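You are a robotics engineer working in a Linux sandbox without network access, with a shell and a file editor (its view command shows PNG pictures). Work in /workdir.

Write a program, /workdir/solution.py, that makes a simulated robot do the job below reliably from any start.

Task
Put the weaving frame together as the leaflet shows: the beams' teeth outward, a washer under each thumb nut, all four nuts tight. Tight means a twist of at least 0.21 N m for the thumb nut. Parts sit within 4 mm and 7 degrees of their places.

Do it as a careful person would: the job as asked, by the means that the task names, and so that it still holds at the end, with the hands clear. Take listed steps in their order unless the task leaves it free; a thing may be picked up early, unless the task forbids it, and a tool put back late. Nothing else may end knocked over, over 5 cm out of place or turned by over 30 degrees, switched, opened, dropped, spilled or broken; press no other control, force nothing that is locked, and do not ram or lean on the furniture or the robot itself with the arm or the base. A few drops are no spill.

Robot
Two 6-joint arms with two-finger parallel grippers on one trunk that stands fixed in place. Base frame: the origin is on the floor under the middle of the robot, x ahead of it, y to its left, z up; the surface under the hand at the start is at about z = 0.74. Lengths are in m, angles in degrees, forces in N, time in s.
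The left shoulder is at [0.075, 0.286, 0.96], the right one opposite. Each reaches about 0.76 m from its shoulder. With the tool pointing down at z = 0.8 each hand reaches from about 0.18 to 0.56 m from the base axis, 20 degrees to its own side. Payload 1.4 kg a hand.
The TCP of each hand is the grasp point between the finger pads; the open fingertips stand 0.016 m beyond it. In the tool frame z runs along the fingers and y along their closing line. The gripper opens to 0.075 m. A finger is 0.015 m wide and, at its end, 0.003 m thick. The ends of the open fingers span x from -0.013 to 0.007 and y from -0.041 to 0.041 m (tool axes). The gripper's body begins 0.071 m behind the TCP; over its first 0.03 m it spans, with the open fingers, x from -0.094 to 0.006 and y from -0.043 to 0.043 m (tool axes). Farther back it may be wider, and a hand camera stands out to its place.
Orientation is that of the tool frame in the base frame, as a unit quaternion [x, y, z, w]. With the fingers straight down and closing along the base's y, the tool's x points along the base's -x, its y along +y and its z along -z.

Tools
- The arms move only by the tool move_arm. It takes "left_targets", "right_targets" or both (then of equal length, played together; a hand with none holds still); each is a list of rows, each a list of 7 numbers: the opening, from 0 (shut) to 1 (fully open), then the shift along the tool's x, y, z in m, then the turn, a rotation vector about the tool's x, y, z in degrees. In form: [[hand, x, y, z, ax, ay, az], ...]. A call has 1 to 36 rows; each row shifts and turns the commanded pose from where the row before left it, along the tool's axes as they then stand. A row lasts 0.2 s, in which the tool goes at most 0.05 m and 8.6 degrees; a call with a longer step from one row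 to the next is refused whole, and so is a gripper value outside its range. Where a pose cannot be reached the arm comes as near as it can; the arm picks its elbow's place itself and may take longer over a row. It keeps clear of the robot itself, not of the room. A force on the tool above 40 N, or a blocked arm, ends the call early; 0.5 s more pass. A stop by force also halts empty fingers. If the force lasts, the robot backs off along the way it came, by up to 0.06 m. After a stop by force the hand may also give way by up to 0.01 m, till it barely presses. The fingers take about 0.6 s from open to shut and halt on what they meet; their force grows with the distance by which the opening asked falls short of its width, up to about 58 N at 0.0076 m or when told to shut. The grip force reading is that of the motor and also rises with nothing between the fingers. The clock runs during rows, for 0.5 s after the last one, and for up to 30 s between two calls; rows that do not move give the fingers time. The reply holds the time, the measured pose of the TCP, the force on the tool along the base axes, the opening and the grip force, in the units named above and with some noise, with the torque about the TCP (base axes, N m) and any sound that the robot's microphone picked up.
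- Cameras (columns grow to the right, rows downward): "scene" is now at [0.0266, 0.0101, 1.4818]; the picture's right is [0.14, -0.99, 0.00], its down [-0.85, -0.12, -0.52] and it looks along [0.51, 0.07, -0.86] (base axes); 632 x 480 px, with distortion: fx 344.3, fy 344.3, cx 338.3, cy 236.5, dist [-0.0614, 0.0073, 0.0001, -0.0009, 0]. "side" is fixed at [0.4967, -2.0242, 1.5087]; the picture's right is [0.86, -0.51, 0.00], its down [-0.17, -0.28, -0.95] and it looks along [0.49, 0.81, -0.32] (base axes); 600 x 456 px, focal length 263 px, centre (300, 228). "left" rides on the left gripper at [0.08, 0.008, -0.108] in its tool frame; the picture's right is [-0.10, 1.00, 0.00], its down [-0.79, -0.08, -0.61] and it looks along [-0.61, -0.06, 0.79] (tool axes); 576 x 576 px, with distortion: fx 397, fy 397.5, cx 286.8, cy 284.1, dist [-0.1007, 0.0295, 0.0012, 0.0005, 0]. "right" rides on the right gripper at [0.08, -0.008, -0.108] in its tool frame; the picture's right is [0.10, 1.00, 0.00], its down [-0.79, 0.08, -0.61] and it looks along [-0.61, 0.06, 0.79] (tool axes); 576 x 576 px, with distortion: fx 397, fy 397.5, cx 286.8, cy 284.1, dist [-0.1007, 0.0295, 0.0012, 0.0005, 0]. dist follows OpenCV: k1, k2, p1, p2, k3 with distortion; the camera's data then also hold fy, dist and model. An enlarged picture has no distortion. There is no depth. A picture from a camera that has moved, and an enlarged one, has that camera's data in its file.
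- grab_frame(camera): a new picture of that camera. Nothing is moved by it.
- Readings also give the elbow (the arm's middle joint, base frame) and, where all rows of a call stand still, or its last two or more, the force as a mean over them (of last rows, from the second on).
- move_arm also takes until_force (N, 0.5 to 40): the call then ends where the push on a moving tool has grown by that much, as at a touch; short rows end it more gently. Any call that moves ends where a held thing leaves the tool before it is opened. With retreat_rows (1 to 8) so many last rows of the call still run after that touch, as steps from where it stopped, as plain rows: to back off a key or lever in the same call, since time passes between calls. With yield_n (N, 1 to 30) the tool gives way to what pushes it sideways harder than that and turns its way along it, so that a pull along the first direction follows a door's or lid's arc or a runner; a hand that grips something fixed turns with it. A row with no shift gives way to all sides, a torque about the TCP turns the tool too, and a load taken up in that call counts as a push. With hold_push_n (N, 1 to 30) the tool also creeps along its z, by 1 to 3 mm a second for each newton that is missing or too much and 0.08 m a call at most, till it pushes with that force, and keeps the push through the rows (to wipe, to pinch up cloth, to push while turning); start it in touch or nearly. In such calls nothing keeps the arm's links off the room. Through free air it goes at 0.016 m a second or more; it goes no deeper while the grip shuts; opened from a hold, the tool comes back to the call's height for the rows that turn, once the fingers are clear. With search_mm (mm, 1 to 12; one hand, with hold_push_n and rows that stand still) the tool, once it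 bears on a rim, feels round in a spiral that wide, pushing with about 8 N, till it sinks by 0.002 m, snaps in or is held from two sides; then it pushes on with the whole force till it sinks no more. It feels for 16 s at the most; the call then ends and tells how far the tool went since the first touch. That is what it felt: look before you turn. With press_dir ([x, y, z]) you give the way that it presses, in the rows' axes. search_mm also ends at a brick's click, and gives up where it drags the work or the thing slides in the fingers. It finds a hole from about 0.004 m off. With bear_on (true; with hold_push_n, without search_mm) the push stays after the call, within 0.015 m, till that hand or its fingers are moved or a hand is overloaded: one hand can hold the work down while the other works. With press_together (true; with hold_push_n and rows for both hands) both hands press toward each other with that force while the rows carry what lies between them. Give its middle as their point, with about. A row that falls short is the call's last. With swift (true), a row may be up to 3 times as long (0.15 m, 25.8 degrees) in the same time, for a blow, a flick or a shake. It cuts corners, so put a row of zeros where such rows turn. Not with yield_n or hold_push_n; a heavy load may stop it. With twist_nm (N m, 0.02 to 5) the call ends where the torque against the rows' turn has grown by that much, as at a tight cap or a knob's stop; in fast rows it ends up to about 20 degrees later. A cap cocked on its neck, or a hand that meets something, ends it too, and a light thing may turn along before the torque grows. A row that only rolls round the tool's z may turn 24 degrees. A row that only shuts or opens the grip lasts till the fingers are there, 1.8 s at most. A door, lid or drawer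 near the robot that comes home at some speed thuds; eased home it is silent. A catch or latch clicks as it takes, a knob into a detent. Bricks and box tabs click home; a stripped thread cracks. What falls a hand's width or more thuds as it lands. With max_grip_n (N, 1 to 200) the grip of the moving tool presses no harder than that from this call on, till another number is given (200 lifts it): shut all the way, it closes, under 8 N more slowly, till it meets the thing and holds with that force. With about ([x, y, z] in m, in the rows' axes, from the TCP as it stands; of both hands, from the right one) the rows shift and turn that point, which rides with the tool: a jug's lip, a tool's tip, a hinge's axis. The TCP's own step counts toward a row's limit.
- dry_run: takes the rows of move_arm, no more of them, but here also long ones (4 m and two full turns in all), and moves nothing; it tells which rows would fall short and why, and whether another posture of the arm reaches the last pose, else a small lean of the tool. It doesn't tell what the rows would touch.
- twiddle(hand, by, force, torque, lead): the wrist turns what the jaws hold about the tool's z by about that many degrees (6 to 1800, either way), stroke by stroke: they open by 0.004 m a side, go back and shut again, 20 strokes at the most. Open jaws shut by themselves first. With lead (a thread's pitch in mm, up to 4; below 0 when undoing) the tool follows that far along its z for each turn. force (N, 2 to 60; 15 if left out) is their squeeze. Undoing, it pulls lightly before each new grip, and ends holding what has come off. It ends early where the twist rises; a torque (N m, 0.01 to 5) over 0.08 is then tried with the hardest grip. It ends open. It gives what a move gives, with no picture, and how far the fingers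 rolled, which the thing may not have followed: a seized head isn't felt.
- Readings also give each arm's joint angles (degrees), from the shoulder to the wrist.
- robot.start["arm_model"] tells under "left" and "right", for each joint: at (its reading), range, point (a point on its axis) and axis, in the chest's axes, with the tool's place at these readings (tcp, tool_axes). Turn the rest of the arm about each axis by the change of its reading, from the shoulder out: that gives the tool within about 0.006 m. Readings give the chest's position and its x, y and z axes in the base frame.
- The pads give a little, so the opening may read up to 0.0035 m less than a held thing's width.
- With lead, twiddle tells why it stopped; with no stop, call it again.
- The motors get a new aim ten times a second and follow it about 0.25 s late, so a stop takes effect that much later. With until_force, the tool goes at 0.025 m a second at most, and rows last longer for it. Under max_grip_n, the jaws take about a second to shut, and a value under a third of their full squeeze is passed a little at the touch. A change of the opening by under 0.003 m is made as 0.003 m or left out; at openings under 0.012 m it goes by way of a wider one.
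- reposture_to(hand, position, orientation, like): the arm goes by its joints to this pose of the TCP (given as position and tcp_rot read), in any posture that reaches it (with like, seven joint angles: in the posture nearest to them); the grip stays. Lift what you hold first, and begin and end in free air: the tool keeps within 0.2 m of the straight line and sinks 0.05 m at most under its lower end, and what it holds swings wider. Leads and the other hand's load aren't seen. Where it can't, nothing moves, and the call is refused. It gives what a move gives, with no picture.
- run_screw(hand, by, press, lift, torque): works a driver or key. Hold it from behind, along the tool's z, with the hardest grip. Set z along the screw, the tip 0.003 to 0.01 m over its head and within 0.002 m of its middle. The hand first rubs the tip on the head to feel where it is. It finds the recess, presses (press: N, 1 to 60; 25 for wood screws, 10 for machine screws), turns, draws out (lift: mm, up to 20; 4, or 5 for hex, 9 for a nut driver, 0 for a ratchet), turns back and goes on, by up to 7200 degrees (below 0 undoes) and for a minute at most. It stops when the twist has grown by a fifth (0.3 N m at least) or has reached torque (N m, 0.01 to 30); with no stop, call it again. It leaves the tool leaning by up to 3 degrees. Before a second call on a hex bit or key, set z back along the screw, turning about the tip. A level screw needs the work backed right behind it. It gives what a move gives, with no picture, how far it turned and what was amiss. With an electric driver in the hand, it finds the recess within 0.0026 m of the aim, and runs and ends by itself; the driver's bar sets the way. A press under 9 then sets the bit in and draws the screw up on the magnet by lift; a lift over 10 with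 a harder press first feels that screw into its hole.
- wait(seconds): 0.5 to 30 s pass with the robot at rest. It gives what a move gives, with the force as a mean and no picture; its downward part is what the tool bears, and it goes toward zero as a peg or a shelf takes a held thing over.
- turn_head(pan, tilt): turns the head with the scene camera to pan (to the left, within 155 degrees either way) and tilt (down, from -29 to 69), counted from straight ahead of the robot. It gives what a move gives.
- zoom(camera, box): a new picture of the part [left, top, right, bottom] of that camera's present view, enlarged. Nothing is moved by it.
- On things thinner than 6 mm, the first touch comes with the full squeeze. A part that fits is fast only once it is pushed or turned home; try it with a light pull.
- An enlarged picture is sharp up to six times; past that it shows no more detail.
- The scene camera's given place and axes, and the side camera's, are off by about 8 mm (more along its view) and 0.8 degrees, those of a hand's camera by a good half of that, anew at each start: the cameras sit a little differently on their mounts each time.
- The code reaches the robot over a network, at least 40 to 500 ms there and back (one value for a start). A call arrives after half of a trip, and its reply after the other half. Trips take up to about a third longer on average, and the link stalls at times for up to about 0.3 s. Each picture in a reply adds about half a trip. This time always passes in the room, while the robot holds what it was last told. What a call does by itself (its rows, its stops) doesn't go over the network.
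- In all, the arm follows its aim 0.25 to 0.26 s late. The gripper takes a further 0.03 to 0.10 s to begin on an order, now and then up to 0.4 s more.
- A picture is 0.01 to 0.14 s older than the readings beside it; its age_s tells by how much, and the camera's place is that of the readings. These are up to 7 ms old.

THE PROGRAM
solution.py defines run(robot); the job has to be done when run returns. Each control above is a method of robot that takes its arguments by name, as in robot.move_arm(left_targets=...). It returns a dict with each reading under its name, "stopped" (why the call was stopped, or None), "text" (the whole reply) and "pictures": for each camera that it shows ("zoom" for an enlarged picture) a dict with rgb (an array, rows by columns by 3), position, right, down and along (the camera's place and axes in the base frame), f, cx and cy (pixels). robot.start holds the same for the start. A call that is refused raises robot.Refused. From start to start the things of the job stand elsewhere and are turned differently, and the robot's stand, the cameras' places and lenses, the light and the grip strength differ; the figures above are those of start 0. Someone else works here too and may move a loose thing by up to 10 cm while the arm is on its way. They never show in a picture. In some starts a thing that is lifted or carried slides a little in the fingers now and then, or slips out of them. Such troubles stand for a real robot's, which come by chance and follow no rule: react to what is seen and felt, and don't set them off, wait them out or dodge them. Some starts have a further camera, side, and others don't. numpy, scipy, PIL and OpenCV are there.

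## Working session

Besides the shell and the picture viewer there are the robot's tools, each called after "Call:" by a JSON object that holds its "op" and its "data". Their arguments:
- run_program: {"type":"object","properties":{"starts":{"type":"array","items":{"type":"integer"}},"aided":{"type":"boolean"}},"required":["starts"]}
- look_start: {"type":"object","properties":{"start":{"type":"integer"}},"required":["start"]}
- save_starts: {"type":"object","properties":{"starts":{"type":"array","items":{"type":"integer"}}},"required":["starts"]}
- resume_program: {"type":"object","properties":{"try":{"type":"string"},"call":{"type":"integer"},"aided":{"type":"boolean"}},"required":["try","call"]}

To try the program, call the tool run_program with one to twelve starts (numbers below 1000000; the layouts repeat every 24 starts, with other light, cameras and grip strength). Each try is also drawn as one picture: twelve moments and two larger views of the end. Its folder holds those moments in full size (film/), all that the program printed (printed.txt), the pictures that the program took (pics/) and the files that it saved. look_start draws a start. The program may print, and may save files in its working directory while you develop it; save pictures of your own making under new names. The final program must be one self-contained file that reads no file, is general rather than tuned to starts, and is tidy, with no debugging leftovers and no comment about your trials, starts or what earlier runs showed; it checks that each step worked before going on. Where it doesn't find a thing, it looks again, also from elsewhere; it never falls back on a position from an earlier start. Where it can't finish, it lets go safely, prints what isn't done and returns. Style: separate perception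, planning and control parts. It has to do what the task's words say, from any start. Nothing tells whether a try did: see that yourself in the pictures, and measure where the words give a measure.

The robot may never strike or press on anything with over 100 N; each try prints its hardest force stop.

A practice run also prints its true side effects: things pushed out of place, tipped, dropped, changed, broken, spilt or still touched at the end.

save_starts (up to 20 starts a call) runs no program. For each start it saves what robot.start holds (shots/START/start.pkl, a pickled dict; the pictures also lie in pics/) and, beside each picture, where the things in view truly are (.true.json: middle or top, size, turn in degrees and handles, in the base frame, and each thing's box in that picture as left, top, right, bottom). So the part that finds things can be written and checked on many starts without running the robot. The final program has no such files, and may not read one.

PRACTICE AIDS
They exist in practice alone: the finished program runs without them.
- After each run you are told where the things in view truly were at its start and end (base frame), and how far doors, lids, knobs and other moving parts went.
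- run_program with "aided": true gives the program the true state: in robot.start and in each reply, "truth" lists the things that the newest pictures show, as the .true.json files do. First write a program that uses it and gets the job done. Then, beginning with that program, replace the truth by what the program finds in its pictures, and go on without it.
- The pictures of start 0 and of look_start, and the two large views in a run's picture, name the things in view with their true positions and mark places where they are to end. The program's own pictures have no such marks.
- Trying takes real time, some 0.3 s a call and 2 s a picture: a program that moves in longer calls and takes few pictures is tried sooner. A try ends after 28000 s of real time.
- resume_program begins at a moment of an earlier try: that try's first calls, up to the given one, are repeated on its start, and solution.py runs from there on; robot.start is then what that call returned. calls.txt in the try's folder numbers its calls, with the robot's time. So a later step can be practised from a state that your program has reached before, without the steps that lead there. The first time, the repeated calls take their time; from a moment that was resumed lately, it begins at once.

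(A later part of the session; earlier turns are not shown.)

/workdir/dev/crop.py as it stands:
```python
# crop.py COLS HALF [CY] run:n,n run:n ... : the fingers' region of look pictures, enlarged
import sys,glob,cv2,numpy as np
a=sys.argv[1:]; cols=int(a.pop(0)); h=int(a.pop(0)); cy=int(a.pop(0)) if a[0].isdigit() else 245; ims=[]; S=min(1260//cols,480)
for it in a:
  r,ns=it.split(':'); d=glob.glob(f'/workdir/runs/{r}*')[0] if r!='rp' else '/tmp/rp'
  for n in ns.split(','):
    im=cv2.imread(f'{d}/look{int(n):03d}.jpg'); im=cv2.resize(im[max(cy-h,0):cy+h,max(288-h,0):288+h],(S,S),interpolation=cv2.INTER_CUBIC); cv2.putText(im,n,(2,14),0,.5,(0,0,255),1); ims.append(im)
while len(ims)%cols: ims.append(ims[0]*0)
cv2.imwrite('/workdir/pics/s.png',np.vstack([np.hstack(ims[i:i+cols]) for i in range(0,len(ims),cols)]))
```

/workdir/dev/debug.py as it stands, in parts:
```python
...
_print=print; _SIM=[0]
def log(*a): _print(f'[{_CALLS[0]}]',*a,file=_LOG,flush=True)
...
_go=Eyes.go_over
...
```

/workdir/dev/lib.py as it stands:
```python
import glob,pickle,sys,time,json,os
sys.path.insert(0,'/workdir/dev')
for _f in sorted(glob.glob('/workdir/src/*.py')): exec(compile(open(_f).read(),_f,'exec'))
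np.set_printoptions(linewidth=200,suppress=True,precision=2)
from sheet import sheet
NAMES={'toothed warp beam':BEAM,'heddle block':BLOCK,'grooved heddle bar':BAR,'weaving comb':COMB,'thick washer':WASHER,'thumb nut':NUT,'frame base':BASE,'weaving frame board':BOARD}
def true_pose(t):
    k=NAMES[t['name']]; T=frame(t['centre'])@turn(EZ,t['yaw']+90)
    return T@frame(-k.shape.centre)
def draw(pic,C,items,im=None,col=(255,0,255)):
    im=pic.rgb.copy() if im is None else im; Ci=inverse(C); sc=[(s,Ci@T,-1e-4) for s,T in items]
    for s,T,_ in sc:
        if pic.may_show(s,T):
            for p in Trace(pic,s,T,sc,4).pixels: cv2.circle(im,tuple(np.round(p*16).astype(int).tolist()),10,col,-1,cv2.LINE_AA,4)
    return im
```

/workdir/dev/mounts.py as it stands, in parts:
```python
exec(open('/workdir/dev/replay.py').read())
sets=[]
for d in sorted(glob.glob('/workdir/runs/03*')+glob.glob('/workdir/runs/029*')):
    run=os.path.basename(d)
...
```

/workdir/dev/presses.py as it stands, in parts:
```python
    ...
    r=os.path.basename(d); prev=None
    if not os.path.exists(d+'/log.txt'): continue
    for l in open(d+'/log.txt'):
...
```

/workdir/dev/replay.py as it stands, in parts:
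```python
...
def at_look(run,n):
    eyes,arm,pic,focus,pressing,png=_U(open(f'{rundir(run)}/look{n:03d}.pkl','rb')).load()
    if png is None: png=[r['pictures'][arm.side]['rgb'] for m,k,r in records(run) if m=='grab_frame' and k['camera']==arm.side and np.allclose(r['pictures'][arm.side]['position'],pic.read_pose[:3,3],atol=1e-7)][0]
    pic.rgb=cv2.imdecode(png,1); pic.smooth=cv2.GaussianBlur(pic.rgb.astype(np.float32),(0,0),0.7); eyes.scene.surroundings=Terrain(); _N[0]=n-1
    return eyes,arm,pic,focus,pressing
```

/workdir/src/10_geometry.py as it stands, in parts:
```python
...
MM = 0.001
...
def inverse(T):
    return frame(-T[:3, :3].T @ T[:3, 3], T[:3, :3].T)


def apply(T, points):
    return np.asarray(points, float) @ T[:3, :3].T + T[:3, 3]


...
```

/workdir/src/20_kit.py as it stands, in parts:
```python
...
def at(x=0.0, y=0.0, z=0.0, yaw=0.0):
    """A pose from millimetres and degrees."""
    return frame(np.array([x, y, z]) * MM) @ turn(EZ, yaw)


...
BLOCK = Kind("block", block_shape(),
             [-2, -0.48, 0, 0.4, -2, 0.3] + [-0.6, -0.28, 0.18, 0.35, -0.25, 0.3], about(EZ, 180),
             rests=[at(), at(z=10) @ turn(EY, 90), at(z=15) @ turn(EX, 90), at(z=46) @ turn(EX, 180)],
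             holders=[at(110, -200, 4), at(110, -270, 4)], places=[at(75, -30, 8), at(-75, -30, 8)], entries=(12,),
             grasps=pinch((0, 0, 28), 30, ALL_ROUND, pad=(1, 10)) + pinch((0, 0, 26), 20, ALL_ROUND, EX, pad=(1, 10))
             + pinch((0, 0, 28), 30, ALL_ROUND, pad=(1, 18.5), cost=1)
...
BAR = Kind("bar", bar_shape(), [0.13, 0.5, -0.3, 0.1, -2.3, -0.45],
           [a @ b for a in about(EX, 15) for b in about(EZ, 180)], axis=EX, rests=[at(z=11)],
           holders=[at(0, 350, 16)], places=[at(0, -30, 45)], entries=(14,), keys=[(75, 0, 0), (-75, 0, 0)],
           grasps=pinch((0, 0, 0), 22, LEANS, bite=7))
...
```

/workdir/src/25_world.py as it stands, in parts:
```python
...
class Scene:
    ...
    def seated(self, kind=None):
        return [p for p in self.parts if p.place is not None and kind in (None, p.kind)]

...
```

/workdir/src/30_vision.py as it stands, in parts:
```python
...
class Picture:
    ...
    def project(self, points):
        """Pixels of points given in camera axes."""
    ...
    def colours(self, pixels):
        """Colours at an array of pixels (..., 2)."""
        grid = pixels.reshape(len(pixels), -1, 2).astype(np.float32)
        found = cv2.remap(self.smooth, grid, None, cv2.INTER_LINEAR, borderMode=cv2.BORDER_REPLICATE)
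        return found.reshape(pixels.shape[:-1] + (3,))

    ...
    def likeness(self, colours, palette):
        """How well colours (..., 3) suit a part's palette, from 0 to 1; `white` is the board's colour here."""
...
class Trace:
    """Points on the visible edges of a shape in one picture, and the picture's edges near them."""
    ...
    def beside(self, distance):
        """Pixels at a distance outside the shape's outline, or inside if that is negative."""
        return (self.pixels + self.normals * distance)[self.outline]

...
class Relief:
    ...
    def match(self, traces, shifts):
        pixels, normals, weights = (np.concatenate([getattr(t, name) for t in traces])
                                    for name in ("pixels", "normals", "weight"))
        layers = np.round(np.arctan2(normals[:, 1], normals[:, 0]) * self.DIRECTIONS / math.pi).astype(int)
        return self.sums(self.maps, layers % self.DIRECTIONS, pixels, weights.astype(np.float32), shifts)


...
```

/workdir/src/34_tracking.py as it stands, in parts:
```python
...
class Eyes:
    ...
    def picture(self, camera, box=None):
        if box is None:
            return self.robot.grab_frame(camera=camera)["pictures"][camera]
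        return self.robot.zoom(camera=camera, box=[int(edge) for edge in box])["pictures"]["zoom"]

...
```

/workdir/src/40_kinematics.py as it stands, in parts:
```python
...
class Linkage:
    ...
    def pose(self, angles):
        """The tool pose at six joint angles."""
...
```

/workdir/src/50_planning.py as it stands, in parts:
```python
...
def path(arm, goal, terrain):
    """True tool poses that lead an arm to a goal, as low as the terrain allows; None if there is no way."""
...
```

View /workdir/pics/s.png

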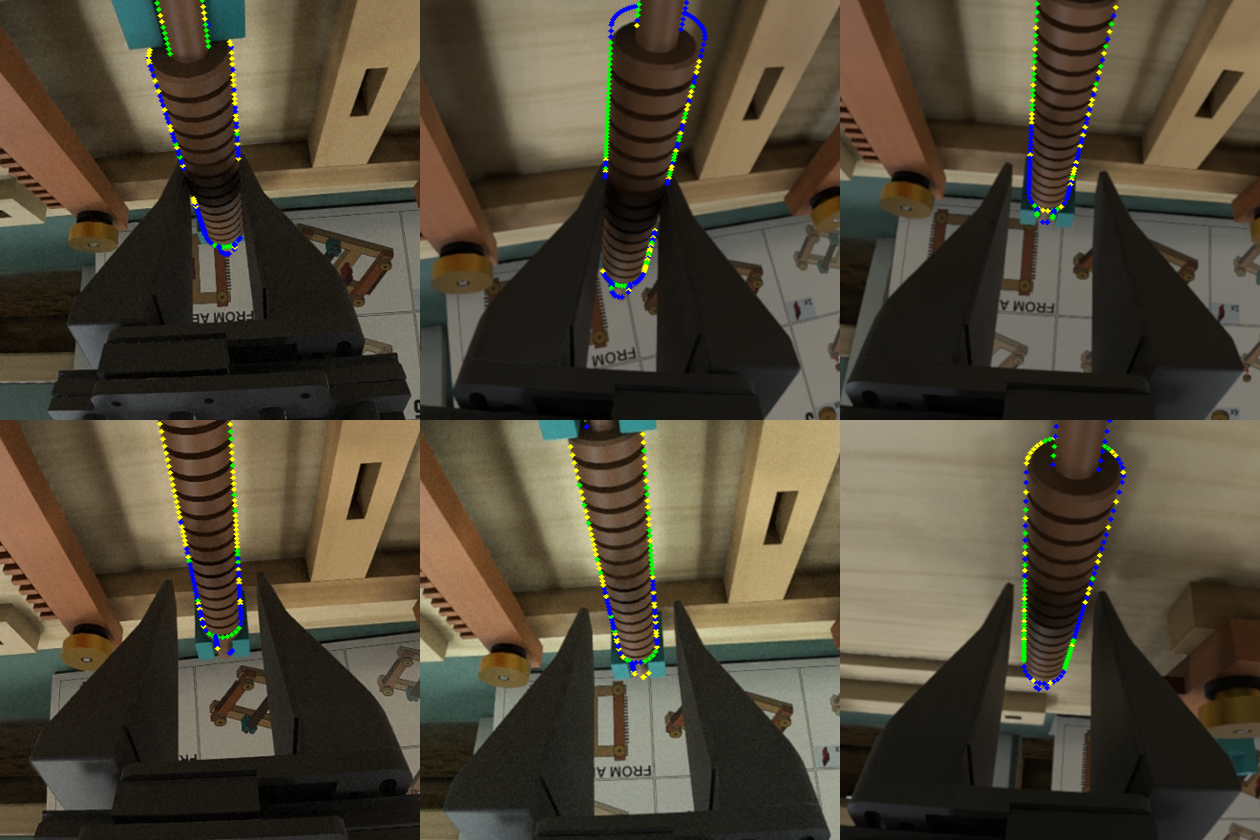

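```bash
cd /workdir && python3 dev/crop.py 3 288 288 033_start34:204,205,206,207,208,209; sed -n 1,234p src/32_finding.py
```

```text
# ======================================================================================
# Perception: finding the board and the parts
# ======================================================================================
SURE, LIKELY, STILL_THERE = 0.85, 0.6, 0.45   # marks of a fit


def level_grid(T, half_x, half_y, cell):
    """Points of the plane z = 0 of a frame, as an array (x, y, 3)."""
    x, y = np.meshgrid(np.arange(-half_x, half_x + 1e-9, cell), np.arange(-half_y, half_y + 1e-9, cell), indexing="ij")
    return apply(T, np.stack([x, y, 0 * x], -1))


def find_board(picture):
    """The board's rough pose: the rectangle of its size that is lighter than its surroundings all round."""
    cell, band = 0.005, 3
    half = np.round(BOARD_HALF / cell).astype(int)
    best = (12.0, None)
    for yaw in range(-30, 31, 2):
        origin = frame((0.5, 0, BOARD_TOP)) @ turn(EZ, yaw)
        points = level_grid(origin, 0.45, 0.85, cell)
        red = picture.shows(picture.read_pose, points)[..., 0]
        rises = []
        for axis, size in ((0, (2 * half[1], band)), (1, (band, 2 * half[0]))):
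            strip = cv2.blur(red, size)
            rises += [np.roll(strip, side * (half[axis] - 2), axis) - np.roll(strip, side * (half[axis] + 2), axis)
                      for side in (-1, 1)]
        score = (np.min(rises, 0) + np.mean(rises, 0))[half[0]:-half[0], half[1]:-half[1]] / 2
        if score.max() > best[0]:
            x, y = np.unravel_index(score.argmax(), score.shape) + half
            best = (score.max(), frame(points[x, y], origin[:3, :3]))
    return best[1]


def set_white(picture, camera, board, scenery=()):
    """Takes the board's colour in this picture as its white, if enough of the board shows."""
    points = level_grid(board, 0.15, 0.41, 0.008).reshape(-1, 3)
    colours = picture.shows(camera, points[None])[0]
    lit = np.flatnonzero((colours[:, 0] > 90) & (colours[:, 2] < colours[:, 1]))
    lit = lit[~hidden(apply(inverse(camera), points[lit]), scenery)]
    plain = lit[colours[lit].max(1) < 250]
    if len(plain) > 30:
        tint = np.median(colours[plain] / colours[plain, 1:2], 0)
        picture.white = tint * np.median(colours[lit, 2]) / tint[2]


def mark_of(part, kind, picture):
    """How well a fitted part agrees with the picture in edges and colour: about 1 if it is really there."""
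    if part.count < 10 or not len(part.rim):
        return 0.0
    colour = picture.likeness(picture.colours(part.rim[None]), kind.colours).mean()
    return float(part.support * (0.6 + 0.8 * colour) / kind.contrast)


def bar_flanks(picture, T, screens):
    """How much of the bar's colour shows just inside its outline and just outside, for a pose in camera axes."""
    trace = Trace(picture, BAR.shape, T, screens + [(BAR.shape, T, -0.1 * MM)], 2)
    weights = trace.weight[trace.outline]
    if not len(weights):
        return np.zeros(2)
    colours = picture.colours(np.array([trace.beside(-2.5), trace.beside(3)]))
    return picture.likeness(colours, BAR.colours) @ weights / weights.sum()


def bar_slide(picture, T, screens, choices):
    """The slide along the bar's axis with which its colour clearly fills its outline better: its grooves mislead edges."""
    fillings = {x: bar_flanks(picture, T @ at(x), screens) @ (1, -1) + 0.05 * (x == 0) for x in choices}
    return at(max(fillings, key=fillings.get))


def attitudes(kind, any_tilt):
    """Rotations to try for a part: the ways it can lie, at all headings, or else all tilts."""
    if not any_tilt:
        step = min(15.0, math.degrees(5 * MM / kind.shape.radius))
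        return [(turn(EZ, yaw) @ rest)[:3, :3] for rest in kind.rests for yaw in kind.headings(rest, step)]
    small = kind.shape.radius < 0.05
    tilts = np.arange(18, 91 if kind is WASHER else 180, 18) if small else (9, 18, 28)
    rolls = kind.headings(kind.rests[0], 30 if kind is NUT else 18 if small else 4)
    return [(turn((math.cos(a), math.sin(a), 0), tilt) @ turn(EZ, roll))[:3, :3] for tilt in tilts for roll in rolls
            for a in np.linspace(0, 2 * math.pi, 4 + int(16 * math.sin(math.radians(tilt))), endpoint=False)]


class Finder:
    """Finds parts in one picture whose camera pose is known."""

    def __init__(self, picture, camera, board, screens=()):
        self.picture, self.camera, self.board, self.screens = picture, camera, board, list(screens)
        self.back = inverse(camera)
        ahead = picture.meets(camera, np.array([picture.width, picture.height]) / 2, BOARD_TOP)[0]
        scale = picture.focal[0] / apply(self.back, ahead)[2]
        self.relief = Relief(picture, max(1, int(round(1.3 * MM * scale))))
        self.cell = self.relief.step / scale
        self.scenery, self.terrain = [], None

    def find(self, kind, wanted, known, guesses):
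        """Up to `wanted` more parts of a kind; guesses are tried first, as (pose, lies flat, bonus on its mark)."""
        known, found = list(known), []
        self.take_in(known)
        likeness = self.picture.likeness(self.relief.small, kind.colours)

        def accept(candidates, least):
            for mark, body in sorted(candidates, key=lambda item: -item[0]):
                if mark > least and len(found) < wanted and not any(overlap(body, other) for other in known + found):
                    found.append(body)
            self.take_in(known + found)

        doubtful = []
        for pose, level, bonus in guesses:
            mark, body = self.judge(kind, pose, level, 1.5)
            doubtful += [(mark + bonus, body)] if level else [(mark - 0.1, body)] + self.settle(kind, body.pose)
        accept(doubtful, SURE)
        for any_tilt in (False, True):
            tried = []
            while len(found) < wanted and len(tried) < wanted + (1 if any_tilt else 4):
                fresh = [seed for seed in self.seeds(kind, found + known)
                         if all(np.linalg.norm(seed - old) > 8 * self.relief.step for old in tried)]
                if not fresh:
                    break
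                tried.append(fresh[0])
                doubtful += self.search(kind, fresh[0], likeness, any_tilt)
                accept(doubtful, SURE)
        accept(doubtful, LIKELY)
        return found

    def find_frame(self, pieces, near):
        """The best fit of the base with what is seated on it, as (shape, pose in its frame), flat and near a pose."""
        def fitted(pose, doubt):
            whole = Unknown(pose, lying_spread(8, 4), pieces)
            Fit(self.picture, Unknown(self.camera), np.eye(4), [whole], self.screens).run(rounds(doubt))
            return whole

        relief, shifts, rough = Relief(self.picture, 3 * self.relief.step), shifts_within(6), []
        for yaw, spot in itertools.product(range(-36, 37, 3), level_grid(np.eye(4), 0.12, 0.12, 0.04).reshape(-1, 3)):
            pose = shifted(near @ turn(EZ, yaw), spot)
            scores = relief.match([Trace(self.picture, shape, self.back @ pose @ local, [], 3 * relief.step)
                                   for shape, local in pieces if shape.radius > 0.1], shifts)
            middle = self.picture.project(apply(self.back, pose[None, :3, 3]))
            moved = self.picture.meets(self.camera, middle + shifts[scores.argmax()] * relief.step, pose[2, 3])
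            rough.append((scores.max(), frame(moved[0], pose[:3, :3])))
        fits = [fitted(near, 6)] + [fitted(pose, 14) for _, pose in sorted(rough, key=lambda item: -item[0])[:8]]
        return max(fits, key=lambda whole: whole.presence)

    def take_in(self, bodies):
        self.scenery = self.screens + [(b.kind.shape, self.back @ b.pose, -0.1 * MM) for b in [self.board] + bodies]
        self.terrain = Terrain().with_bodies([self.board] + bodies).grown(-Terrain.CELL)

    def seeds(self, kind, bodies):
        """Pixels where the kind's colour gathers on or near the board, away from the known bodies."""
        likeness = self.picture.likeness(self.relief.small, kind.colours[:1])
        free = np.ones(likeness.shape, np.uint8)
        for body in bodies:
            for solid in body.kind.shape.solids:
                outline = self.picture.project(apply(self.back @ body.pose, solid.corners)) / self.relief.step
                cv2.fillConvexPoly(free, cv2.convexHull(outline.astype(np.int32)), 0)
        radius = kind.shape.radius / self.cell
        mass = cv2.GaussianBlur(likeness * cv2.erode(free, np.ones((3, 3))), (0, 0), radius * 0.45)
        peaks = np.argwhere((mass == cv2.dilate(mass, np.ones((int(radius) | 1,) * 2))) & (mass > 0.06))
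        if not len(peaks):
            return []
        pixels = (peaks[:, ::-1] + 0.5) * self.relief.step
        spots = apply(inverse(self.board.pose), self.picture.meets(self.camera, pixels, BOARD_TOP + 0.01))
        off = np.linalg.norm(np.maximum(np.abs(spots[:, :2]) - BOARD_HALF, 0), axis=1)
        rank = mass[tuple(peaks.T)] / (1 + (off / 0.04) ** 2)
        return [pixels[i] for i in np.argsort(-rank) if off[i] < 0.16]

    def search(self, kind, seed, likeness, any_tilt):
        """The best few fits of a part near a pixel, as (mark, body)."""
        span = kind.shape.radius * 0.6 / self.cell + 3
        shifts = shifts_within(span, 1 if span < 14 else 2)
        middle = self.picture.meets(self.camera, seed, BOARD_TOP + 0.012)[0]
        rough = []
        for R in attitudes(kind, any_tilt):
            pose = frame(middle - R @ kind.shape.centre, R)
            trace = Trace(self.picture, kind.shape, self.back @ pose, [], (3 + span / 12) * self.relief.step)
            if trace.outline.sum() > 5:
                inner, outer = (self.relief.sums(likeness[None], np.zeros(len(rim), int), rim, np.ones(len(rim)), shifts)
                                for rim in (trace.beside(k * self.relief.step) for k in (-2, 3)))
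                scores = self.relief.match([trace], shifts) + 0.25 * (inner - 0.5 * outer)
                moved = self.picture.meets(self.camera, seed + shifts[scores.argmax()] * self.relief.step, middle[2])
                rough.append((scores.max(), shifted(pose, moved[0] - middle)))
        rough.sort(key=lambda item: -item[0])
        fitted = [self.refine(kind, pose, spread_of(4, 9), []) for _, pose in rough[:12 if any_tilt else 5]]
        for _, part in fitted[:3] if kind is BAR else ():
            slide = bar_slide(self.picture, self.back @ part.pose, self.screens, range(-72, 73, 3))
            fitted.append(self.refine(kind, part.pose @ slide, spread_of(4, 9), []))
        fitted.sort(key=lambda item: -item[0])
        return [result for _, unknown in fitted[:2] for result in self.settle(kind, unknown.pose)]

    def refine(self, kind, pose, spread, scenery):
        part = Unknown(pose, spread, [(kind.shape, np.eye(4))])
        Fit(self.picture, Unknown(self.camera), np.eye(4), [part], scenery, 3).run(rounds(6) * 2)
        whole = Trace(self.picture, kind.shape, self.back @ part.pose, [], 3).weight.sum()
        spill = bar_flanks(self.picture, self.back @ part.pose, self.screens)[1] if kind is BAR else 0.0
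        return mark_of(part, kind, self.picture) * min(1.0, 0.6 + 0.6 * part.count / max(whole, 1)) * (1 - spill), part

    def judge(self, kind, pose, level, leeway_mm):
        spread = lying_spread(leeway_mm, 3) if level else spread_of(leeway_mm, 4)
        mark, part = self.refine(kind, pose, spread, self.scenery)
        body = Body(kind, part.pose, level)
        if not level:
            sight = unit(body.middle - self.camera[:3, 3]) * 6 * MM
            body.spread[:3, :3] += np.outer(sight, sight)
        return mark, body

    def settle(self, kind, pose):
        """A part's fits when it is slid along the line of sight until it rests on something."""
        axis = EZ if kind.axis is None else kind.axis
        ups = np.array([(rest @ spin)[2, :3] for rest in kind.rests for spin in kind.spins])
        up = ups[(ups @ pose[2, :3]).argmax()]
        if kind.axis is not None and not axis @ EZ:
            up = unit(pose[2, :3] - axis * (pose[2, :3] @ axis))
        middle = apply(pose, kind.shape.centre)
        lean = angle_between(pose[:3, :3] @ up, EZ)
        tries = [(pose, False)] if lean > 2.5 else []
        if lean < 10:
            tries.append((turned_about(pose, middle, aligning(pose[:3, :3] @ up, EZ)), True))
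        results = []
        for pose, level in tries:
            under = Terrain.underside(kind.shape, pose)
            under = under[np.argsort(under[:, 2])][::max(1, len(under) // 600)]
            slides = unit(middle - self.camera[:3, 3]) * np.arange(-70, 40, 0.5)[:, None] * MM
            gaps = self.terrain.clearance(under + slides[:, None])
            for i in np.flatnonzero((gaps[:-1] > 0) & (gaps[1:] <= 0) & (gaps[:-1] < 2 * MM))[-2:]:
                mark, body = self.judge(kind, shifted(pose, slides[i] - EZ * gaps[i]), level, 1)
                results.append((mark + 0.06 * level, body))
        return results


def overlap(one, other):
    """Whether two bodies would be inside each other."""
    if np.linalg.norm(one.middle - other.middle) > one.kind.shape.radius + other.kind.shape.radius:
        return False
    if one.kind is other.kind:
        return np.linalg.norm(one.middle - other.middle) < 0.015
    return other.kind.shape.distance(apply(inverse(other.pose), one.middle[None]))[0] < -5 * MM
```

View /workdir/pics/s.png

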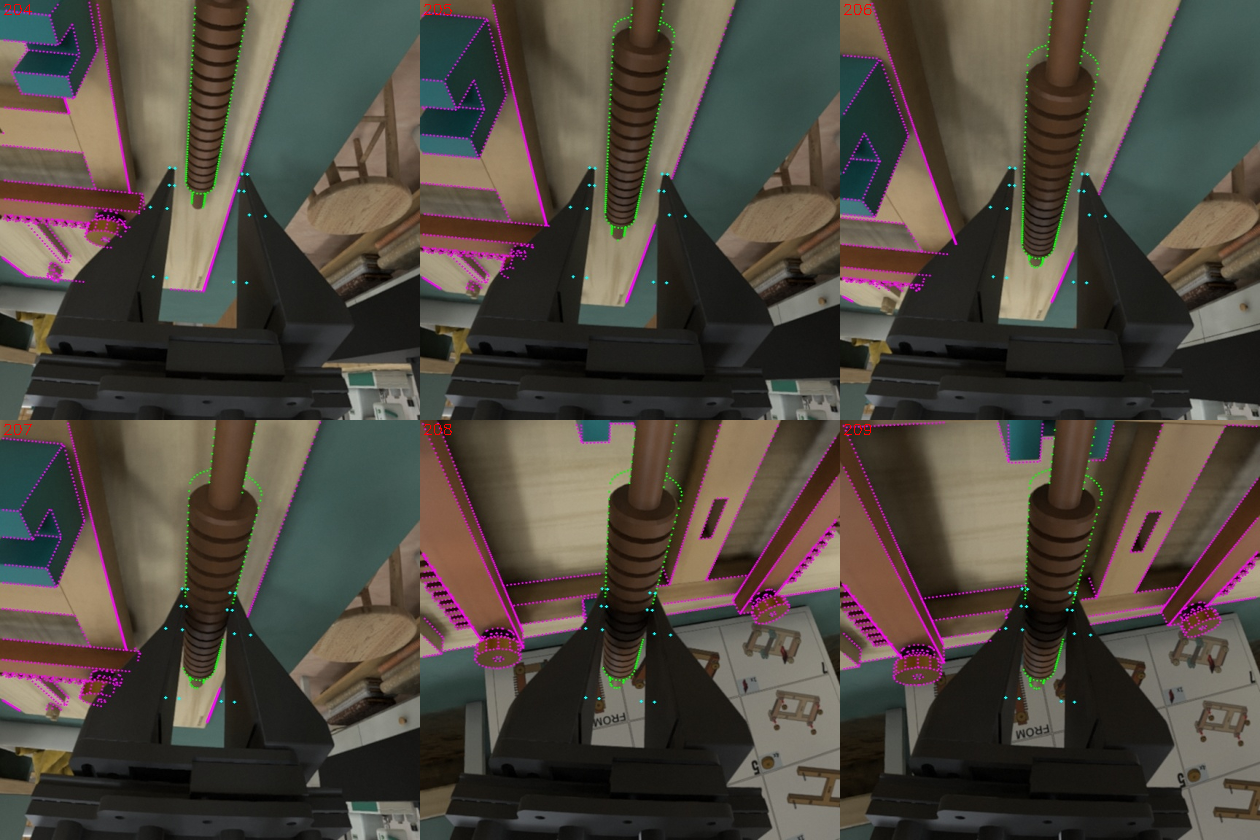

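```bash
cd /workdir && sed -n 1,315p src/30_vision.py
```

```text
# ======================================================================================
# Perception: pictures, and fitting the edges of shapes to them
# ======================================================================================
class Picture:
    """A picture with its lens. Camera axes: x to the right, y down, z along the view."""

    def __init__(self, data):
        self.rgb = np.asarray(data["rgb"], np.uint8)
        self.smooth = cv2.GaussianBlur(self.rgb.astype(np.float32), (0, 0), 0.7)
        self.height, self.width = self.rgb.shape[:2]
        self.focal = np.array([data["f"], data.get("fy") or data["f"]], float)
        self.centre = np.array([data["cx"], data["cy"]], float)
        self.dist = np.zeros(5) if data.get("dist") is None else np.array(data["dist"], float)
        self.white = np.array([220.0, 195, 150])
        axes = np.c_[data["right"], data["down"], data["along"]]
        self.read_pose = frame(data["position"], Rotation.from_matrix(axes).as_matrix())

    def project(self, points):
        """Pixels of points given in camera axes."""
        x, y = np.clip(points[:, :2] / np.maximum(points[:, 2:], 1e-3), -1.8, 1.8).T
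        k1, k2, p1, p2, k3 = self.dist
        r2 = x * x + y * y
        radial = 1 + r2 * (k1 + r2 * (k2 + r2 * k3))
        bent = np.c_[x * radial + 2 * p1 * x * y + p2 * (r2 + 2 * x * x),
                     y * radial + p1 * (r2 + 2 * y * y) + 2 * p2 * x * y]
        return bent * self.focal + self.centre

    def rays(self, pixels):
        """Lines of sight of pixels, in camera axes, with z = 1."""
        pixels = np.atleast_2d(pixels).astype(float)
        rays = np.c_[(pixels - self.centre) / self.focal, np.ones(len(pixels))]
        for _ in range(8):
            rays[:, :2] += (pixels - self.project(rays)) / self.focal
        return rays

    def holds(self, pixels, border=3):
        return ((pixels >= border) & (pixels <= [self.width - 1 - border, self.height - 1 - border])).all(1)

    def may_show(self, shape, T):
        """Whether any of a shape, at pose T in camera axes, can be in the picture."""
        centre = apply(T, shape.centre)
        half = np.maximum(self.centre, [self.width, self.height] - self.centre) / self.focal * 1.2
        return bool(np.all(np.abs(centre[:2]) - half * centre[2] < shape.radius * np.hypot(1, half)))

    def colours(self, pixels):
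        """Colours at an array of pixels (..., 2)."""
        grid = pixels.reshape(len(pixels), -1, 2).astype(np.float32)
        found = cv2.remap(self.smooth, grid, None, cv2.INTER_LINEAR, borderMode=cv2.BORDER_REPLICATE)
        return found.reshape(pixels.shape[:-1] + (3,))

    def meets(self, camera, pixels, height):
        """Where the lines of sight of pixels meet a level plane."""
        rays = self.rays(pixels) @ camera[:3, :3].T
        return camera[:3, 3] + rays * ((height - camera[2, 3]) / np.minimum(rays[:, 2:], -0.05))

    def likeness(self, colours, palette):
        """How well colours (..., 3) suit a part's palette, from 0 to 1; `white` is the board's colour here."""
        red, green, blue = np.moveaxis(np.log((colours + 3) / (self.white + 3), dtype=np.float32), -1, 0)
        best = 0
        for ranges in palette:
            inside = [np.minimum(value - low, high - value) / blur
                      for value, (low, high), blur in zip((red - green, blue - green, green), ranges, (0.05, 0.05, 0.15))]
            best = np.maximum(best, np.clip(np.min(inside, 0) + 0.7, 0, 1))
        return best

    def shows(self, camera, points):
        """Colours at points of the room (..., 3); black outside the picture."""
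        seen = apply(inverse(camera), points.reshape(-1, 3))
        pixels = self.project(seen)
        inside = (self.holds(pixels, 0) & (seen[:, 2] > 0)).reshape(points.shape[:-1] + (1,))
        return self.colours(pixels.reshape(points.shape[:-1] + (2,))) * inside


def mosaic(tiles):
    """Joins enlarged pictures of one view into one picture."""
    focal = float(np.median([tile["f"] for tile in tiles]))
    spans = [(np.array([[0, 0], tile["rgb"].shape[1::-1]]) - [tile["cx"], tile["cy"]]) * focal / tile["f"]
             for tile in tiles]
    low = np.min([span[0] for span in spans], 0)
    size = tuple(int(n) for n in np.max([span[1] for span in spans], 0) - low)
    total, weight = np.zeros(size[::-1] + (3,), np.float32), np.zeros(size[::-1], np.float32)
    for tile, span in zip(tiles, spans):
        warp = np.c_[np.eye(2) * focal / tile["f"], span[0] - low]
        inward = cv2.distanceTransform(np.pad(np.ones(tile["rgb"].shape[:2], np.uint8)[2:-2, 2:-2], 2), cv2.DIST_C, 3)
        share = cv2.warpAffine(inward, warp, size)
        total += cv2.warpAffine(tile["rgb"], warp, size, flags=cv2.INTER_CUBIC) * share[..., None]
        weight += share
    rgb = total / np.maximum(weight, 1e-6)[..., None]
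    return Picture(dict(tiles[0], rgb=rgb.round(), f=focal, cx=-low[0], cy=-low[1]))


def hidden(points, scenery):
    """Which points (camera axes) the scenery hides: a list of (shape, pose in camera axes, growth)."""
    lost = np.zeros(len(points), bool)
    rays, ranges = unit(points), np.linalg.norm(points, axis=1)

    def passing(index, centre, radius):
        along = np.clip(rays[index] @ centre, 0, ranges[index])
        return index[np.linalg.norm(rays[index] * along[:, None] - centre, axis=1) < radius]

    for shape, T, grow in scenery:
        near = passing(np.flatnonzero(~lost), apply(T, shape.centre), shape.radius + 2 * abs(grow))
        if len(near):
            back = inverse(T)
            for solid in shape.solids:
                index = passing(near, apply(T, solid.centre), solid.radius + 2 * abs(grow))
                if len(index):
                    lost[index] |= solid.blocks(apply(back, points[index]), back[:3, 3], grow)
    return lost


class Trace:
    """Points on the visible edges of a shape in one picture, and the picture's edges near them."""
    CHOICES = 3
    MODEL_ERROR = 0.17 * MM

    def __init__(self, picture, shape, T, scenery, spacing=5.0):
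        """T is the shape's pose in camera axes."""
        self.picture = picture
        eye = inverse(T)[:3, 3]
        sight = unit(eye - (shape.a + shape.b) / 2)
        first, second = (sight * shape.first).sum(1), (sight * shape.second).sum(1)
        outline = (first > 0) != (second > 0)
        shown = np.flatnonzero(outline | ~shape.round & (np.maximum(first, second) > 0.05))
        a, b = apply(T, shape.a[shown]), apply(T, shape.b[shown])
        length = np.linalg.norm(picture.project(a) - picture.project(b), axis=1)
        length[np.maximum(a[:, 2], b[:, 2]) < 0.02] = 0
        marks = np.r_[0, np.cumsum(np.minimum(length, 4000))]
        stations = np.arange(spacing / 2, marks[-1], spacing)
        which = np.searchsorted(marks, stations) - 1
        edge = shown[which]
        share = (stations - marks[which]) / (marks[which + 1] - marks[which])
        run = shape.b[edge] - shape.a[edge]
        local = shape.a[edge] + run * share[:, None]
        seen = apply(T, local)
        keep = np.flatnonzero(picture.holds(picture.project(seen)) & (seen[:, 2] > 0.02))
        keep = keep[~hidden(seen[keep], scenery)]
        self.edge, self.share, self.local = edge[keep], share[keep], local[keep]
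        self.weight, self.outline, self.distinct = shape.weight[self.edge], outline[self.edge], shape.distinct[self.edge]
        self.pixels = picture.project(seen[keep])
        along = unit(picture.project(apply(T, self.local + unit(run[keep]) * 1e-4)) - self.pixels)
        self.normals = np.c_[along[:, 1], -along[:, 0]]
        outward = (shape.first + shape.second)[self.edge]
        out = picture.project(apply(T, self.local + outward * 1e-4)) - self.pixels
        self.normals *= np.where((out * self.normals).sum(1) < 0, -1, 1)[:, None]

    def __len__(self):
        return len(self.local)

    def beside(self, distance):
        """Pixels at a distance outside the shape's outline, or inside if that is negative."""
        return (self.pixels + self.normals * distance)[self.outline]

    def search(self, reach):
        """Finds the strongest edges within reach (pixels) to either side of each point."""
        reach = int(math.ceil(reach))
        offsets = np.arange(-reach - 2, reach + 3)
        line = self.pixels[:, None] + self.normals[:, None] * offsets[:, None]
        along = self.normals[:, None, ::-1] * [1.5, -1.5]
        strips = [self.picture.colours(line + along * k) for k in (-1, 0, 1)]
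        profile = sum(strips) / 3
        slope = np.linalg.norm(profile[:, 2:] - profile[:, :-2], axis=2) / 2
        askew = np.linalg.norm(strips[2] - strips[0], axis=2)[:, 2:-2] / 3
        before, here, after = slope[:, :-2], slope[:, 1:-1], slope[:, 2:]
        peak = (here >= before) & (here > after) & (here > 3) & (askew < 0.6 * here) & self.picture.holds(
            line[:, 2:-2].reshape(-1, 2), 2).reshape(here.shape)
        place = offsets[2:-2] + 0.5 * (before - after) / np.minimum(before - 2 * here + after, -1e-6)
        strength = np.where(peak, here, 0)
        best = np.argsort(-strength, axis=1)[:, :self.CHOICES]
        self.strength = np.take_along_axis(strength, best, 1)
        self.places = np.take_along_axis(place, best, 1) + (self.pixels * self.normals).sum(1)[:, None]

    def equations(self, T, tolerance):
        """Misfits (pixels) at pose T, their weights, and their slopes for shifts in camera axes."""
        seen = apply(T, self.local)
        misfits = (self.picture.project(seen) * self.normals).sum(1)[:, None] - self.places
        allowed = np.hypot(tolerance, self.MODEL_ERROR * self.picture.focal[0] / seen[:, 2:])
        trust = self.strength / (self.strength + 8) / (1 + (misfits / allowed) ** 2) ** 2
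        pick = trust.argmax(1)[:, None]
        misfit, trust = np.take_along_axis(misfits, pick, 1)[:, 0], np.take_along_axis(trust, pick, 1)[:, 0]
        scale = self.normals * self.picture.focal / seen[:, 2:]
        slope = np.c_[scale, -(scale * seen[:, :2]).sum(1) / seen[:, 2]]
        return misfit, trust * self.weight * (self.distinct | (tolerance < 1)), slope, seen


class Relief:
    """How strongly a picture shows edges of each direction, blurred so that a rough outline finds them."""
    DIRECTIONS = 8

    def __init__(self, picture, step):
        """Step is the size of its cells, in pixels."""
        self.step = step
        size = (picture.width // step, picture.height // step)
        self.small = cv2.resize(picture.smooth[:size[1] * step, :size[0] * step], size, interpolation=cv2.INTER_AREA)
        dx, dy = cv2.Sobel(self.small, -1, 1, 0) / 8, cv2.Sobel(self.small, -1, 0, 1) / 8
        angles = np.arange(self.DIRECTIONS) * math.pi / self.DIRECTIONS
        across = np.array([np.linalg.norm(dx * math.cos(a) + dy * math.sin(a), axis=2) for a in angles])
        edges = np.maximum(across - np.roll(across, self.DIRECTIONS // 2, 0), 0)
        self.maps = np.array([cv2.GaussianBlur(e / (e + 10), (0, 0), 0.8) for e in edges])

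    def sums(self, maps, layers, pixels, weights, shifts):
        """The weighted mean of the maps over some points, for each shift (in cells) of those."""
        cells = np.round((pixels + 0.5) / self.step - 0.5).astype(np.int32)
        x = np.clip(cells[:, :1] + shifts[:, 0], 0, maps.shape[2] - 1)
        y = np.clip(cells[:, 1:] + shifts[:, 1], 0, maps.shape[1] - 1)
        return weights @ maps[layers[:, None], y, x] / max(weights.sum(), 1e-9)

    def match(self, traces, shifts):
        pixels, normals, weights = (np.concatenate([getattr(t, name) for t in traces])
                                    for name in ("pixels", "normals", "weight"))
        layers = np.round(np.arctan2(normals[:, 1], normals[:, 0]) * self.DIRECTIONS / math.pi).astype(int)
        return self.sums(self.maps, layers % self.DIRECTIONS, pixels, weights.astype(np.float32), shifts)


def shifts_within(span, step=1):
    line = np.arange(-(int(span) // step) * step, int(span) + 1, step, dtype=np.int32)
    return np.stack(np.meshgrid(line, line), -1).reshape(-1, 2)


def rounds(doubt):
    """The (reach, tolerance) in pixels of each round of a fit that may start off by so many pixels."""
    reach = min(max(doubt, 6.0), 36.0)
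    return [(r, r / 2.4) for r in reach / 2.0 ** np.arange(4) if r > 4.4] + [(3, 0.9)]


class Unknown:
    """A pose to be fitted, with what is known of it before, and the shapes that move with it."""

    def __init__(self, pose, spread=None, pieces=()):
        self.prior, self.pose, self.spread, self.pieces = pose, pose, spread, list(pieces)
        self.stiffness = np.eye(6) * 1e12 if spread is None else np.linalg.inv(spread)
        self.count = self.support = 0.0   # of its edge points: how many are in view, how well they match
        self.presence = 0.0               # the like for its outline, which shows in any light: about 1 if it is there
        self.rim = np.zeros((0, 2))       # pixels just inside its outline


class Fit:
    """Fits the pose of a camera's carrier, and of the things that it sees, to the edges in a picture."""
    WORTH = 0.25   # of one edge point, per square pixel: neighbours err alike
    BLUR = 0.6     # pixels by which a whole outline may seem swollen or shrunk

    def __init__(self, picture, viewer, mount, things, screens=(), spacing=5.0):
        """Screens are shapes that only hide: (shape, pose in camera axes, growth)."""
        self.picture, self.viewer, self.mount, self.spacing = picture, viewer, mount, spacing
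        self.things, self.screens = list(things), list(screens)

    def traces(self, spacing=None):
        back = inverse(self.viewer.pose @ self.mount)
        pieces = [(i, shape, local, back @ thing.pose @ local)
                  for i, thing in enumerate(self.things) for shape, local in thing.pieces]
        scenery = self.screens + [(shape, T, -0.1 * MM) for _, shape, _, T in pieces]
        found = [(i, local, Trace(self.picture, shape, T, scenery, spacing or self.spacing))
                 for i, shape, local, T in pieces if self.picture.may_show(shape, T)]
        return [item for item in found if len(item[2])]

    def run(self, schedule):
        unknowns = [self.viewer] + self.things
        for reach, tolerance in schedule:
            traces = self.traces()
            for _, _, trace in traces:
                trace.search(reach)
            for _ in range(5):
                H, g = self.normal_equations(traces, tolerance)
                for unknown, step in zip(unknowns, np.linalg.solve(H, -g).reshape(-1, 6)):
                    unknown.pose = nudged(unknown.pose, step)
        spread = np.linalg.inv(H)
        for i, unknown in enumerate(unknowns):
            unknown.spread = spread[6 * i:6 * i + 6, 6 * i:6 * i + 6]
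        for i, thing in enumerate(self.things):
            thing.rim = np.concatenate([np.zeros((0, 2))] + [trace.beside(-2.5) for j, _, trace in traces if j == i])
        self.viewer.count = sum(thing.count for thing in self.things)
        self.viewer.support = sum(thing.count * thing.support for thing in self.things) / max(self.viewer.count, 1e-9)
        return self

    def normal_equations(self, traces, tolerance):
        unknowns = [self.viewer] + self.things
        H, g = np.zeros((6 * len(unknowns),) * 2), np.zeros(6 * len(unknowns))
        for i, unknown in enumerate(unknowns):
            H[6 * i:6 * i + 6, 6 * i:6 * i + 6] = unknown.stiffness
            g[6 * i:6 * i + 6] = unknown.stiffness @ step_between(unknown.prior, unknown.pose)
        camera = self.viewer.pose @ self.mount
        counts, matched = np.zeros((2, len(self.things), 2))
        for i, local, trace in traces:
            pose = self.things[i].pose
            misfit, weight, slope, seen = trace.equations(inverse(camera) @ pose @ local, tolerance)
            slope, points = slope @ camera[:3, :3].T, apply(camera, seen)
            J = np.c_[-slope, np.cross(slope, points - self.viewer.pose[:3, 3]),
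                      slope, np.cross(points - pose[:3, 3], slope)]
            index = np.r_[0:6, 6 * i + 6:6 * i + 12]
            worth = self.WORTH * weight
            swelling = worth * trace.outline / math.sqrt(worth @ trace.outline + self.BLUR ** -2)
            H[np.ix_(index, index)] += J.T @ (J * worth[:, None]) - np.outer(swelling @ J, swelling @ J)
            g[index] += J.T @ (misfit * worth) - (swelling @ J) * (swelling @ misfit)
            emphasis = np.c_[np.ones(len(trace)), np.where(trace.outline, 1, 0.25) * trace.distinct]
            counts[i] += trace.weight @ emphasis
            matched[i] += weight @ emphasis
        for thing, count, match in zip(self.things, counts, matched):
            thing.count, thing.support = count[0], match[0] / max(count[0], 1e-9)
            thing.presence = match[1] / max(count[1], 8) / 0.65
        return H, g

    def sweep(self, span):
        """Likely poses of the viewer when the picture may be off by up to span pixels, best first."""
        relief, shifts = Relief(self.picture, 4), shifts_within(span / 4)
        start, found = self.viewer.pose, []
        for roll, advance in itertools.product((-6, -4, -2, 0, 2, 4, 6), (-14, 0, 14)):
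            camera = start @ self.mount @ at(z=advance, yaw=roll)
            self.viewer.pose = camera @ inverse(self.mount)
            traces = [trace for _, _, trace in self.traces(12)]
            if traces:
                scores = relief.match(traces, shifts)
                x, y = shifts[scores.argmax()] * relief.step / self.picture.focal
                found.append((scores.max(), camera @ frame(R=rot([y, -x, 0])) @ inverse(self.mount)))
        self.viewer.pose = start
        return [pose for _, pose in sorted(found, key=lambda item: -item[0])]
```

```bash
cd /workdir && cat > dev/barends.py <<'P'
exec(open('/workdir/dev/replay.py').read())
import re
def ends(picture,T,screens):
    trace=Trace(picture,BAR.shape,T,screens+[(BAR.shape,T,-0.1*MM)],2)
    if not trace.outline.any(): return 0.0
    moved=picture.project(apply(T@at(1),trace.local))-trace.pixels
    w=np.abs((moved*trace.normals).sum(1))[trace.outline]
    l=picture.likeness(picture.colours(np.array([trace.beside(-2.5),trace.beside(3)])),BAR.colours)
    return (l[0]-l[1])@w/(w.sum()+10)
for d in sorted(glob.glob('/workdir/runs/03*')):
    run=os.path.basename(d); on=False; out=[]
    for l in open(d+'/log.txt'):
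        if 'MOVE' in l or 'SCREW' in l or 'SURVEY' in l: on=' bar from' in l
        m=re.match(r'\[\d+\] [lr](\d+) .* m ',l)
        if on and m:
            n=int(m.group(1))
            try: e,arm,pic,f,p=at_look(run,n)
            except Exception as x: continue
            if f is None or f.kind.name!='bar': continue
            for b in e.scene.parts+[e.scene.base]: b.kind=globals()[b.kind.name.upper()]
            try: mk=_go(e,arm,pic,f,p)
            except Setback: continue
            cam=arm.pose@arm.mount; scr=[(arm.shape,inverse(arm.mount),2.5*MM)]+[(b.kind.shape,inverse(cam)@b.pose,.5*MM) for b in e.scene.seated(BLOCK)]
            xs=np.arange(-15,16); s=np.array([ends(pic,inverse(cam)@f.pose@at(x),scr) for x in xs])
            out.append(f"{n}{'h' if f.carrier is arm else ''}:{xs[s.argmax()]}({s.max():.2f}/{s[15]:.2f})".replace('0.','.'))
    _print(run[4:],*out)
P
time python3 dev/barends.py
```

```text
start24 40:0(.81/.81) 41:0(.81/.81) 42:0(.86/.86) 43h:0(.86/.86) 44h:0(.86/.86) 45h:1(.48/.36) 46h:1(.63/.42) 47h:2(.46/.31) 48h:1(.74/.53) 49h:4(.41/.29) 50h:8(.39/.27) 51:-1(.64/.58)
start25 46:-1(.71/.59) 47:-1(.81/.63) 48:-1(.83/.71) 49h:0(.84/.84) 50h:0(.81/.81) 51h:0(.52/.52) 52h:-4(.41/.41) 53h:1(.41/.40) 54:1(.67/.55)
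start27 40:0(.76/.76) 41:0(.79/.79) 42:0(.81/.81) 43h:0(.88/.88) 44h:0(.83/.83) 45h:1(.67/.60) 46h:1(.60/.56) 47h:0(.54/.54) 48h:0(.63/.63) 49h:-1(.48/.43) 50:0(.64/.64)
start31 75:-2(.54/.51) 76:-1(.81/.71) 77:-1(.79/.73) 78h:0(.86/.86) 79h:0(.84/.84) 80h:-1(.52/.51) 81h:0(.58/.58) 82h:0(.80/.80) 83h:-1(.51/.42) 84h:2(.43/.39) 85:1(.49/.44)
start28 225:-1(.57/.40) 226:-1(.53/.41) 227:-1(.64/.57) 228h:-1(.73/.56) 229h:-1(.51/.42) 230h:-3(.46/.27) 231h:-3(.51/.26) 232h:-3(.44/.21) 233h:-4(.48/.14) 234h:-5(.48/.07) 235h:2(.41/.09) 236:-5(.54/.46)
start30 240:1(.65/.41) 241:0(.83/.83) 242:0(.86/.86) 243h:0(.87/.87) 244h:0(.77/.77) 245h:5(.32/.17) 246h:5(.27/.25) 247h:4(.26/.17) 248h:6(.29/.08) 249h:6(.33/.09) 250h:-12(.33/.00) 251:9(.56/.46)
start32
start48 206:2(.52/.47) 207:-14(.11/.09) 208:-13(.10/.03) 209:-2(.52/.43) 210:0(.85/.85) 211:0(.85/.85) 212:0(.86/.86) 213h:0(.90/.90) 214h:0(.85/.85) 215h:0(.77/.77) 216h:1(.43/.40) 217h:0(.80/.80) 218h:0(.59/.59) 219h:9(.35/.16) 220h:10(.43/.05) 221:2(.50/.47)
start26 179:-1(.76/.63) 180:-1(.78/.75) 181:0(.83/.83) 182h:0(.80/.80) 183h:-1(.59/.39) 184h:-2(.49/.20) 185h:-2(.49/.19) 186h:-3(.46/.16) 187h:-2(.48/.21) 188h:1(.42/.41) 189h:-5(.48/.25) 190:-4(.55/.54)
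start29 193:1(.55/.40) 194:1(.59/.40) 195:1(.70/.40) 196:1(.66/.28) 197h:1(.62/.41) 198h:2(.58/.19) 199h:1(.68/.24) 200h:2(.57/.14) 201h:2(.69/.05) 202h:2(.81/.24) 203:1(.76/.56)
start33 206:0(.81/.81) 207:0(.85/.85) 208:0(.87/.87) 209h:0(.88/.88) 210h:0(.84/.84) 211h:0(.80/.80) 212h:5(.43/.35) 213h:-4(.39/.02) 214:11(.49/.28)
start56 230:0(.77/.77) 231:1(.76/.68) 232:0(.82/.82) 233:1(.75/.72) 234h:5(.62/.04) 235h:8(.49/.14) 236h:7(.61/.03) 237h:7(.86/.07) 238h:6(.84/-.02) 239h:5(.60/.02) 240:-1(.74/.42) 241:-1(.68/.36) 242:-1(.65/.28) 243h:-2(.66/.12) 244h:-2(.66/.14) 245h:-2(.67/.12) 246h:-2(.76/.11) 247h:-2(.77/.27) 248:0(.70/.70)
start34 195:1(.53/.51) 196:0(.83/.83) 197:0(.77/.77) 198h:0(.81/.81) 199h:-1(.81/.77) 200h:-1(.74/.70) 201h:-1(.77/.74) 202h:-1(.79/.66) 203h:-1(.44/.40) 204:-1(.55/.52) 205:4(.72/.15) 206:6(.78/.11) 207h:5(.81/.09) 208h:5(.73/.05) 209h:5(.70/.05) 210h:5(.73/.06) 211h:5(.73/.06) 212h:4(.75/.02) 213:-2(.55/.52) 214:0(.75/.75) 215:1(.64/.54) 216h:1(.86/.84) 217h:0(.85/.85) 218h:1(.42/.28) 219h:2(.34/.28) 220h:7(.44/.12) 221:-2(.49/.47)
start35 199:-1(.57/.51) 200:0(.84/.84) 201:0(.86/.86) 202h:0(.87/.87) 203h:0(.79/.79) 204h:1(.46/.37) 205h:6(.49/.38) 206h:-3(.50/.23) 207:-2(.58/.56)
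start49 235:-1(.72/.57) 236:-1(.80/.59) 237:-1(.83/.62) 238h:-1(.83/.80) 239h:0(.79/.79) 240h:-1(.67/.59) 241h:-5(.42/.30) 242h:-6(.52/.06) 243:2(.48/.37)
start51
start52 215:-1(.52/.35) 216:-1(.57/.46) 217:-1(.51/.51) 218h:-1(.57/.40) 219h:-2(.37/.31) 220h:-3(.48/.25) 221h:2(.55/.34) 222h:-4(.50/.25) 223:-3(.64/.31)
start54 213:-1(.77/.75) 214:0(.82/.82) 215:0(.82/.82) 216h:0(.85/.85) 217h:0(.81/.81) 218h:-1(.43/.34) 219h:-4(.32/.18) 220h:3(.24/.08) 221:0(.52/.52)
start55 234:-1(.74/.59) 235:-1(.76/.65) 236:-1(.84/.81) 237:-1(.82/.69) 238h:0(.86/.86) 239h:0(.82/.82) 240h:-1(.48/.41) 241h:-4(.41/.28) 242h:-4(.41/.23) 243h:-4(.40/.24) 244h:3(.25/-.01) 245h:12(.29/-.02) 246:0(.49/.49)
start80 191:1(.72/.57) 192:1(.74/.45) 193:1(.69/.52) 194h:1(.64/.53) 195h:2(.66/.15) 196h:2(.68/.15) 197h:2(.69/.13) 198h:2(.78/.11) 199:2(.69/.46)
real	0m50.360s
user	0m50.166s
sys	0m0.324s
```

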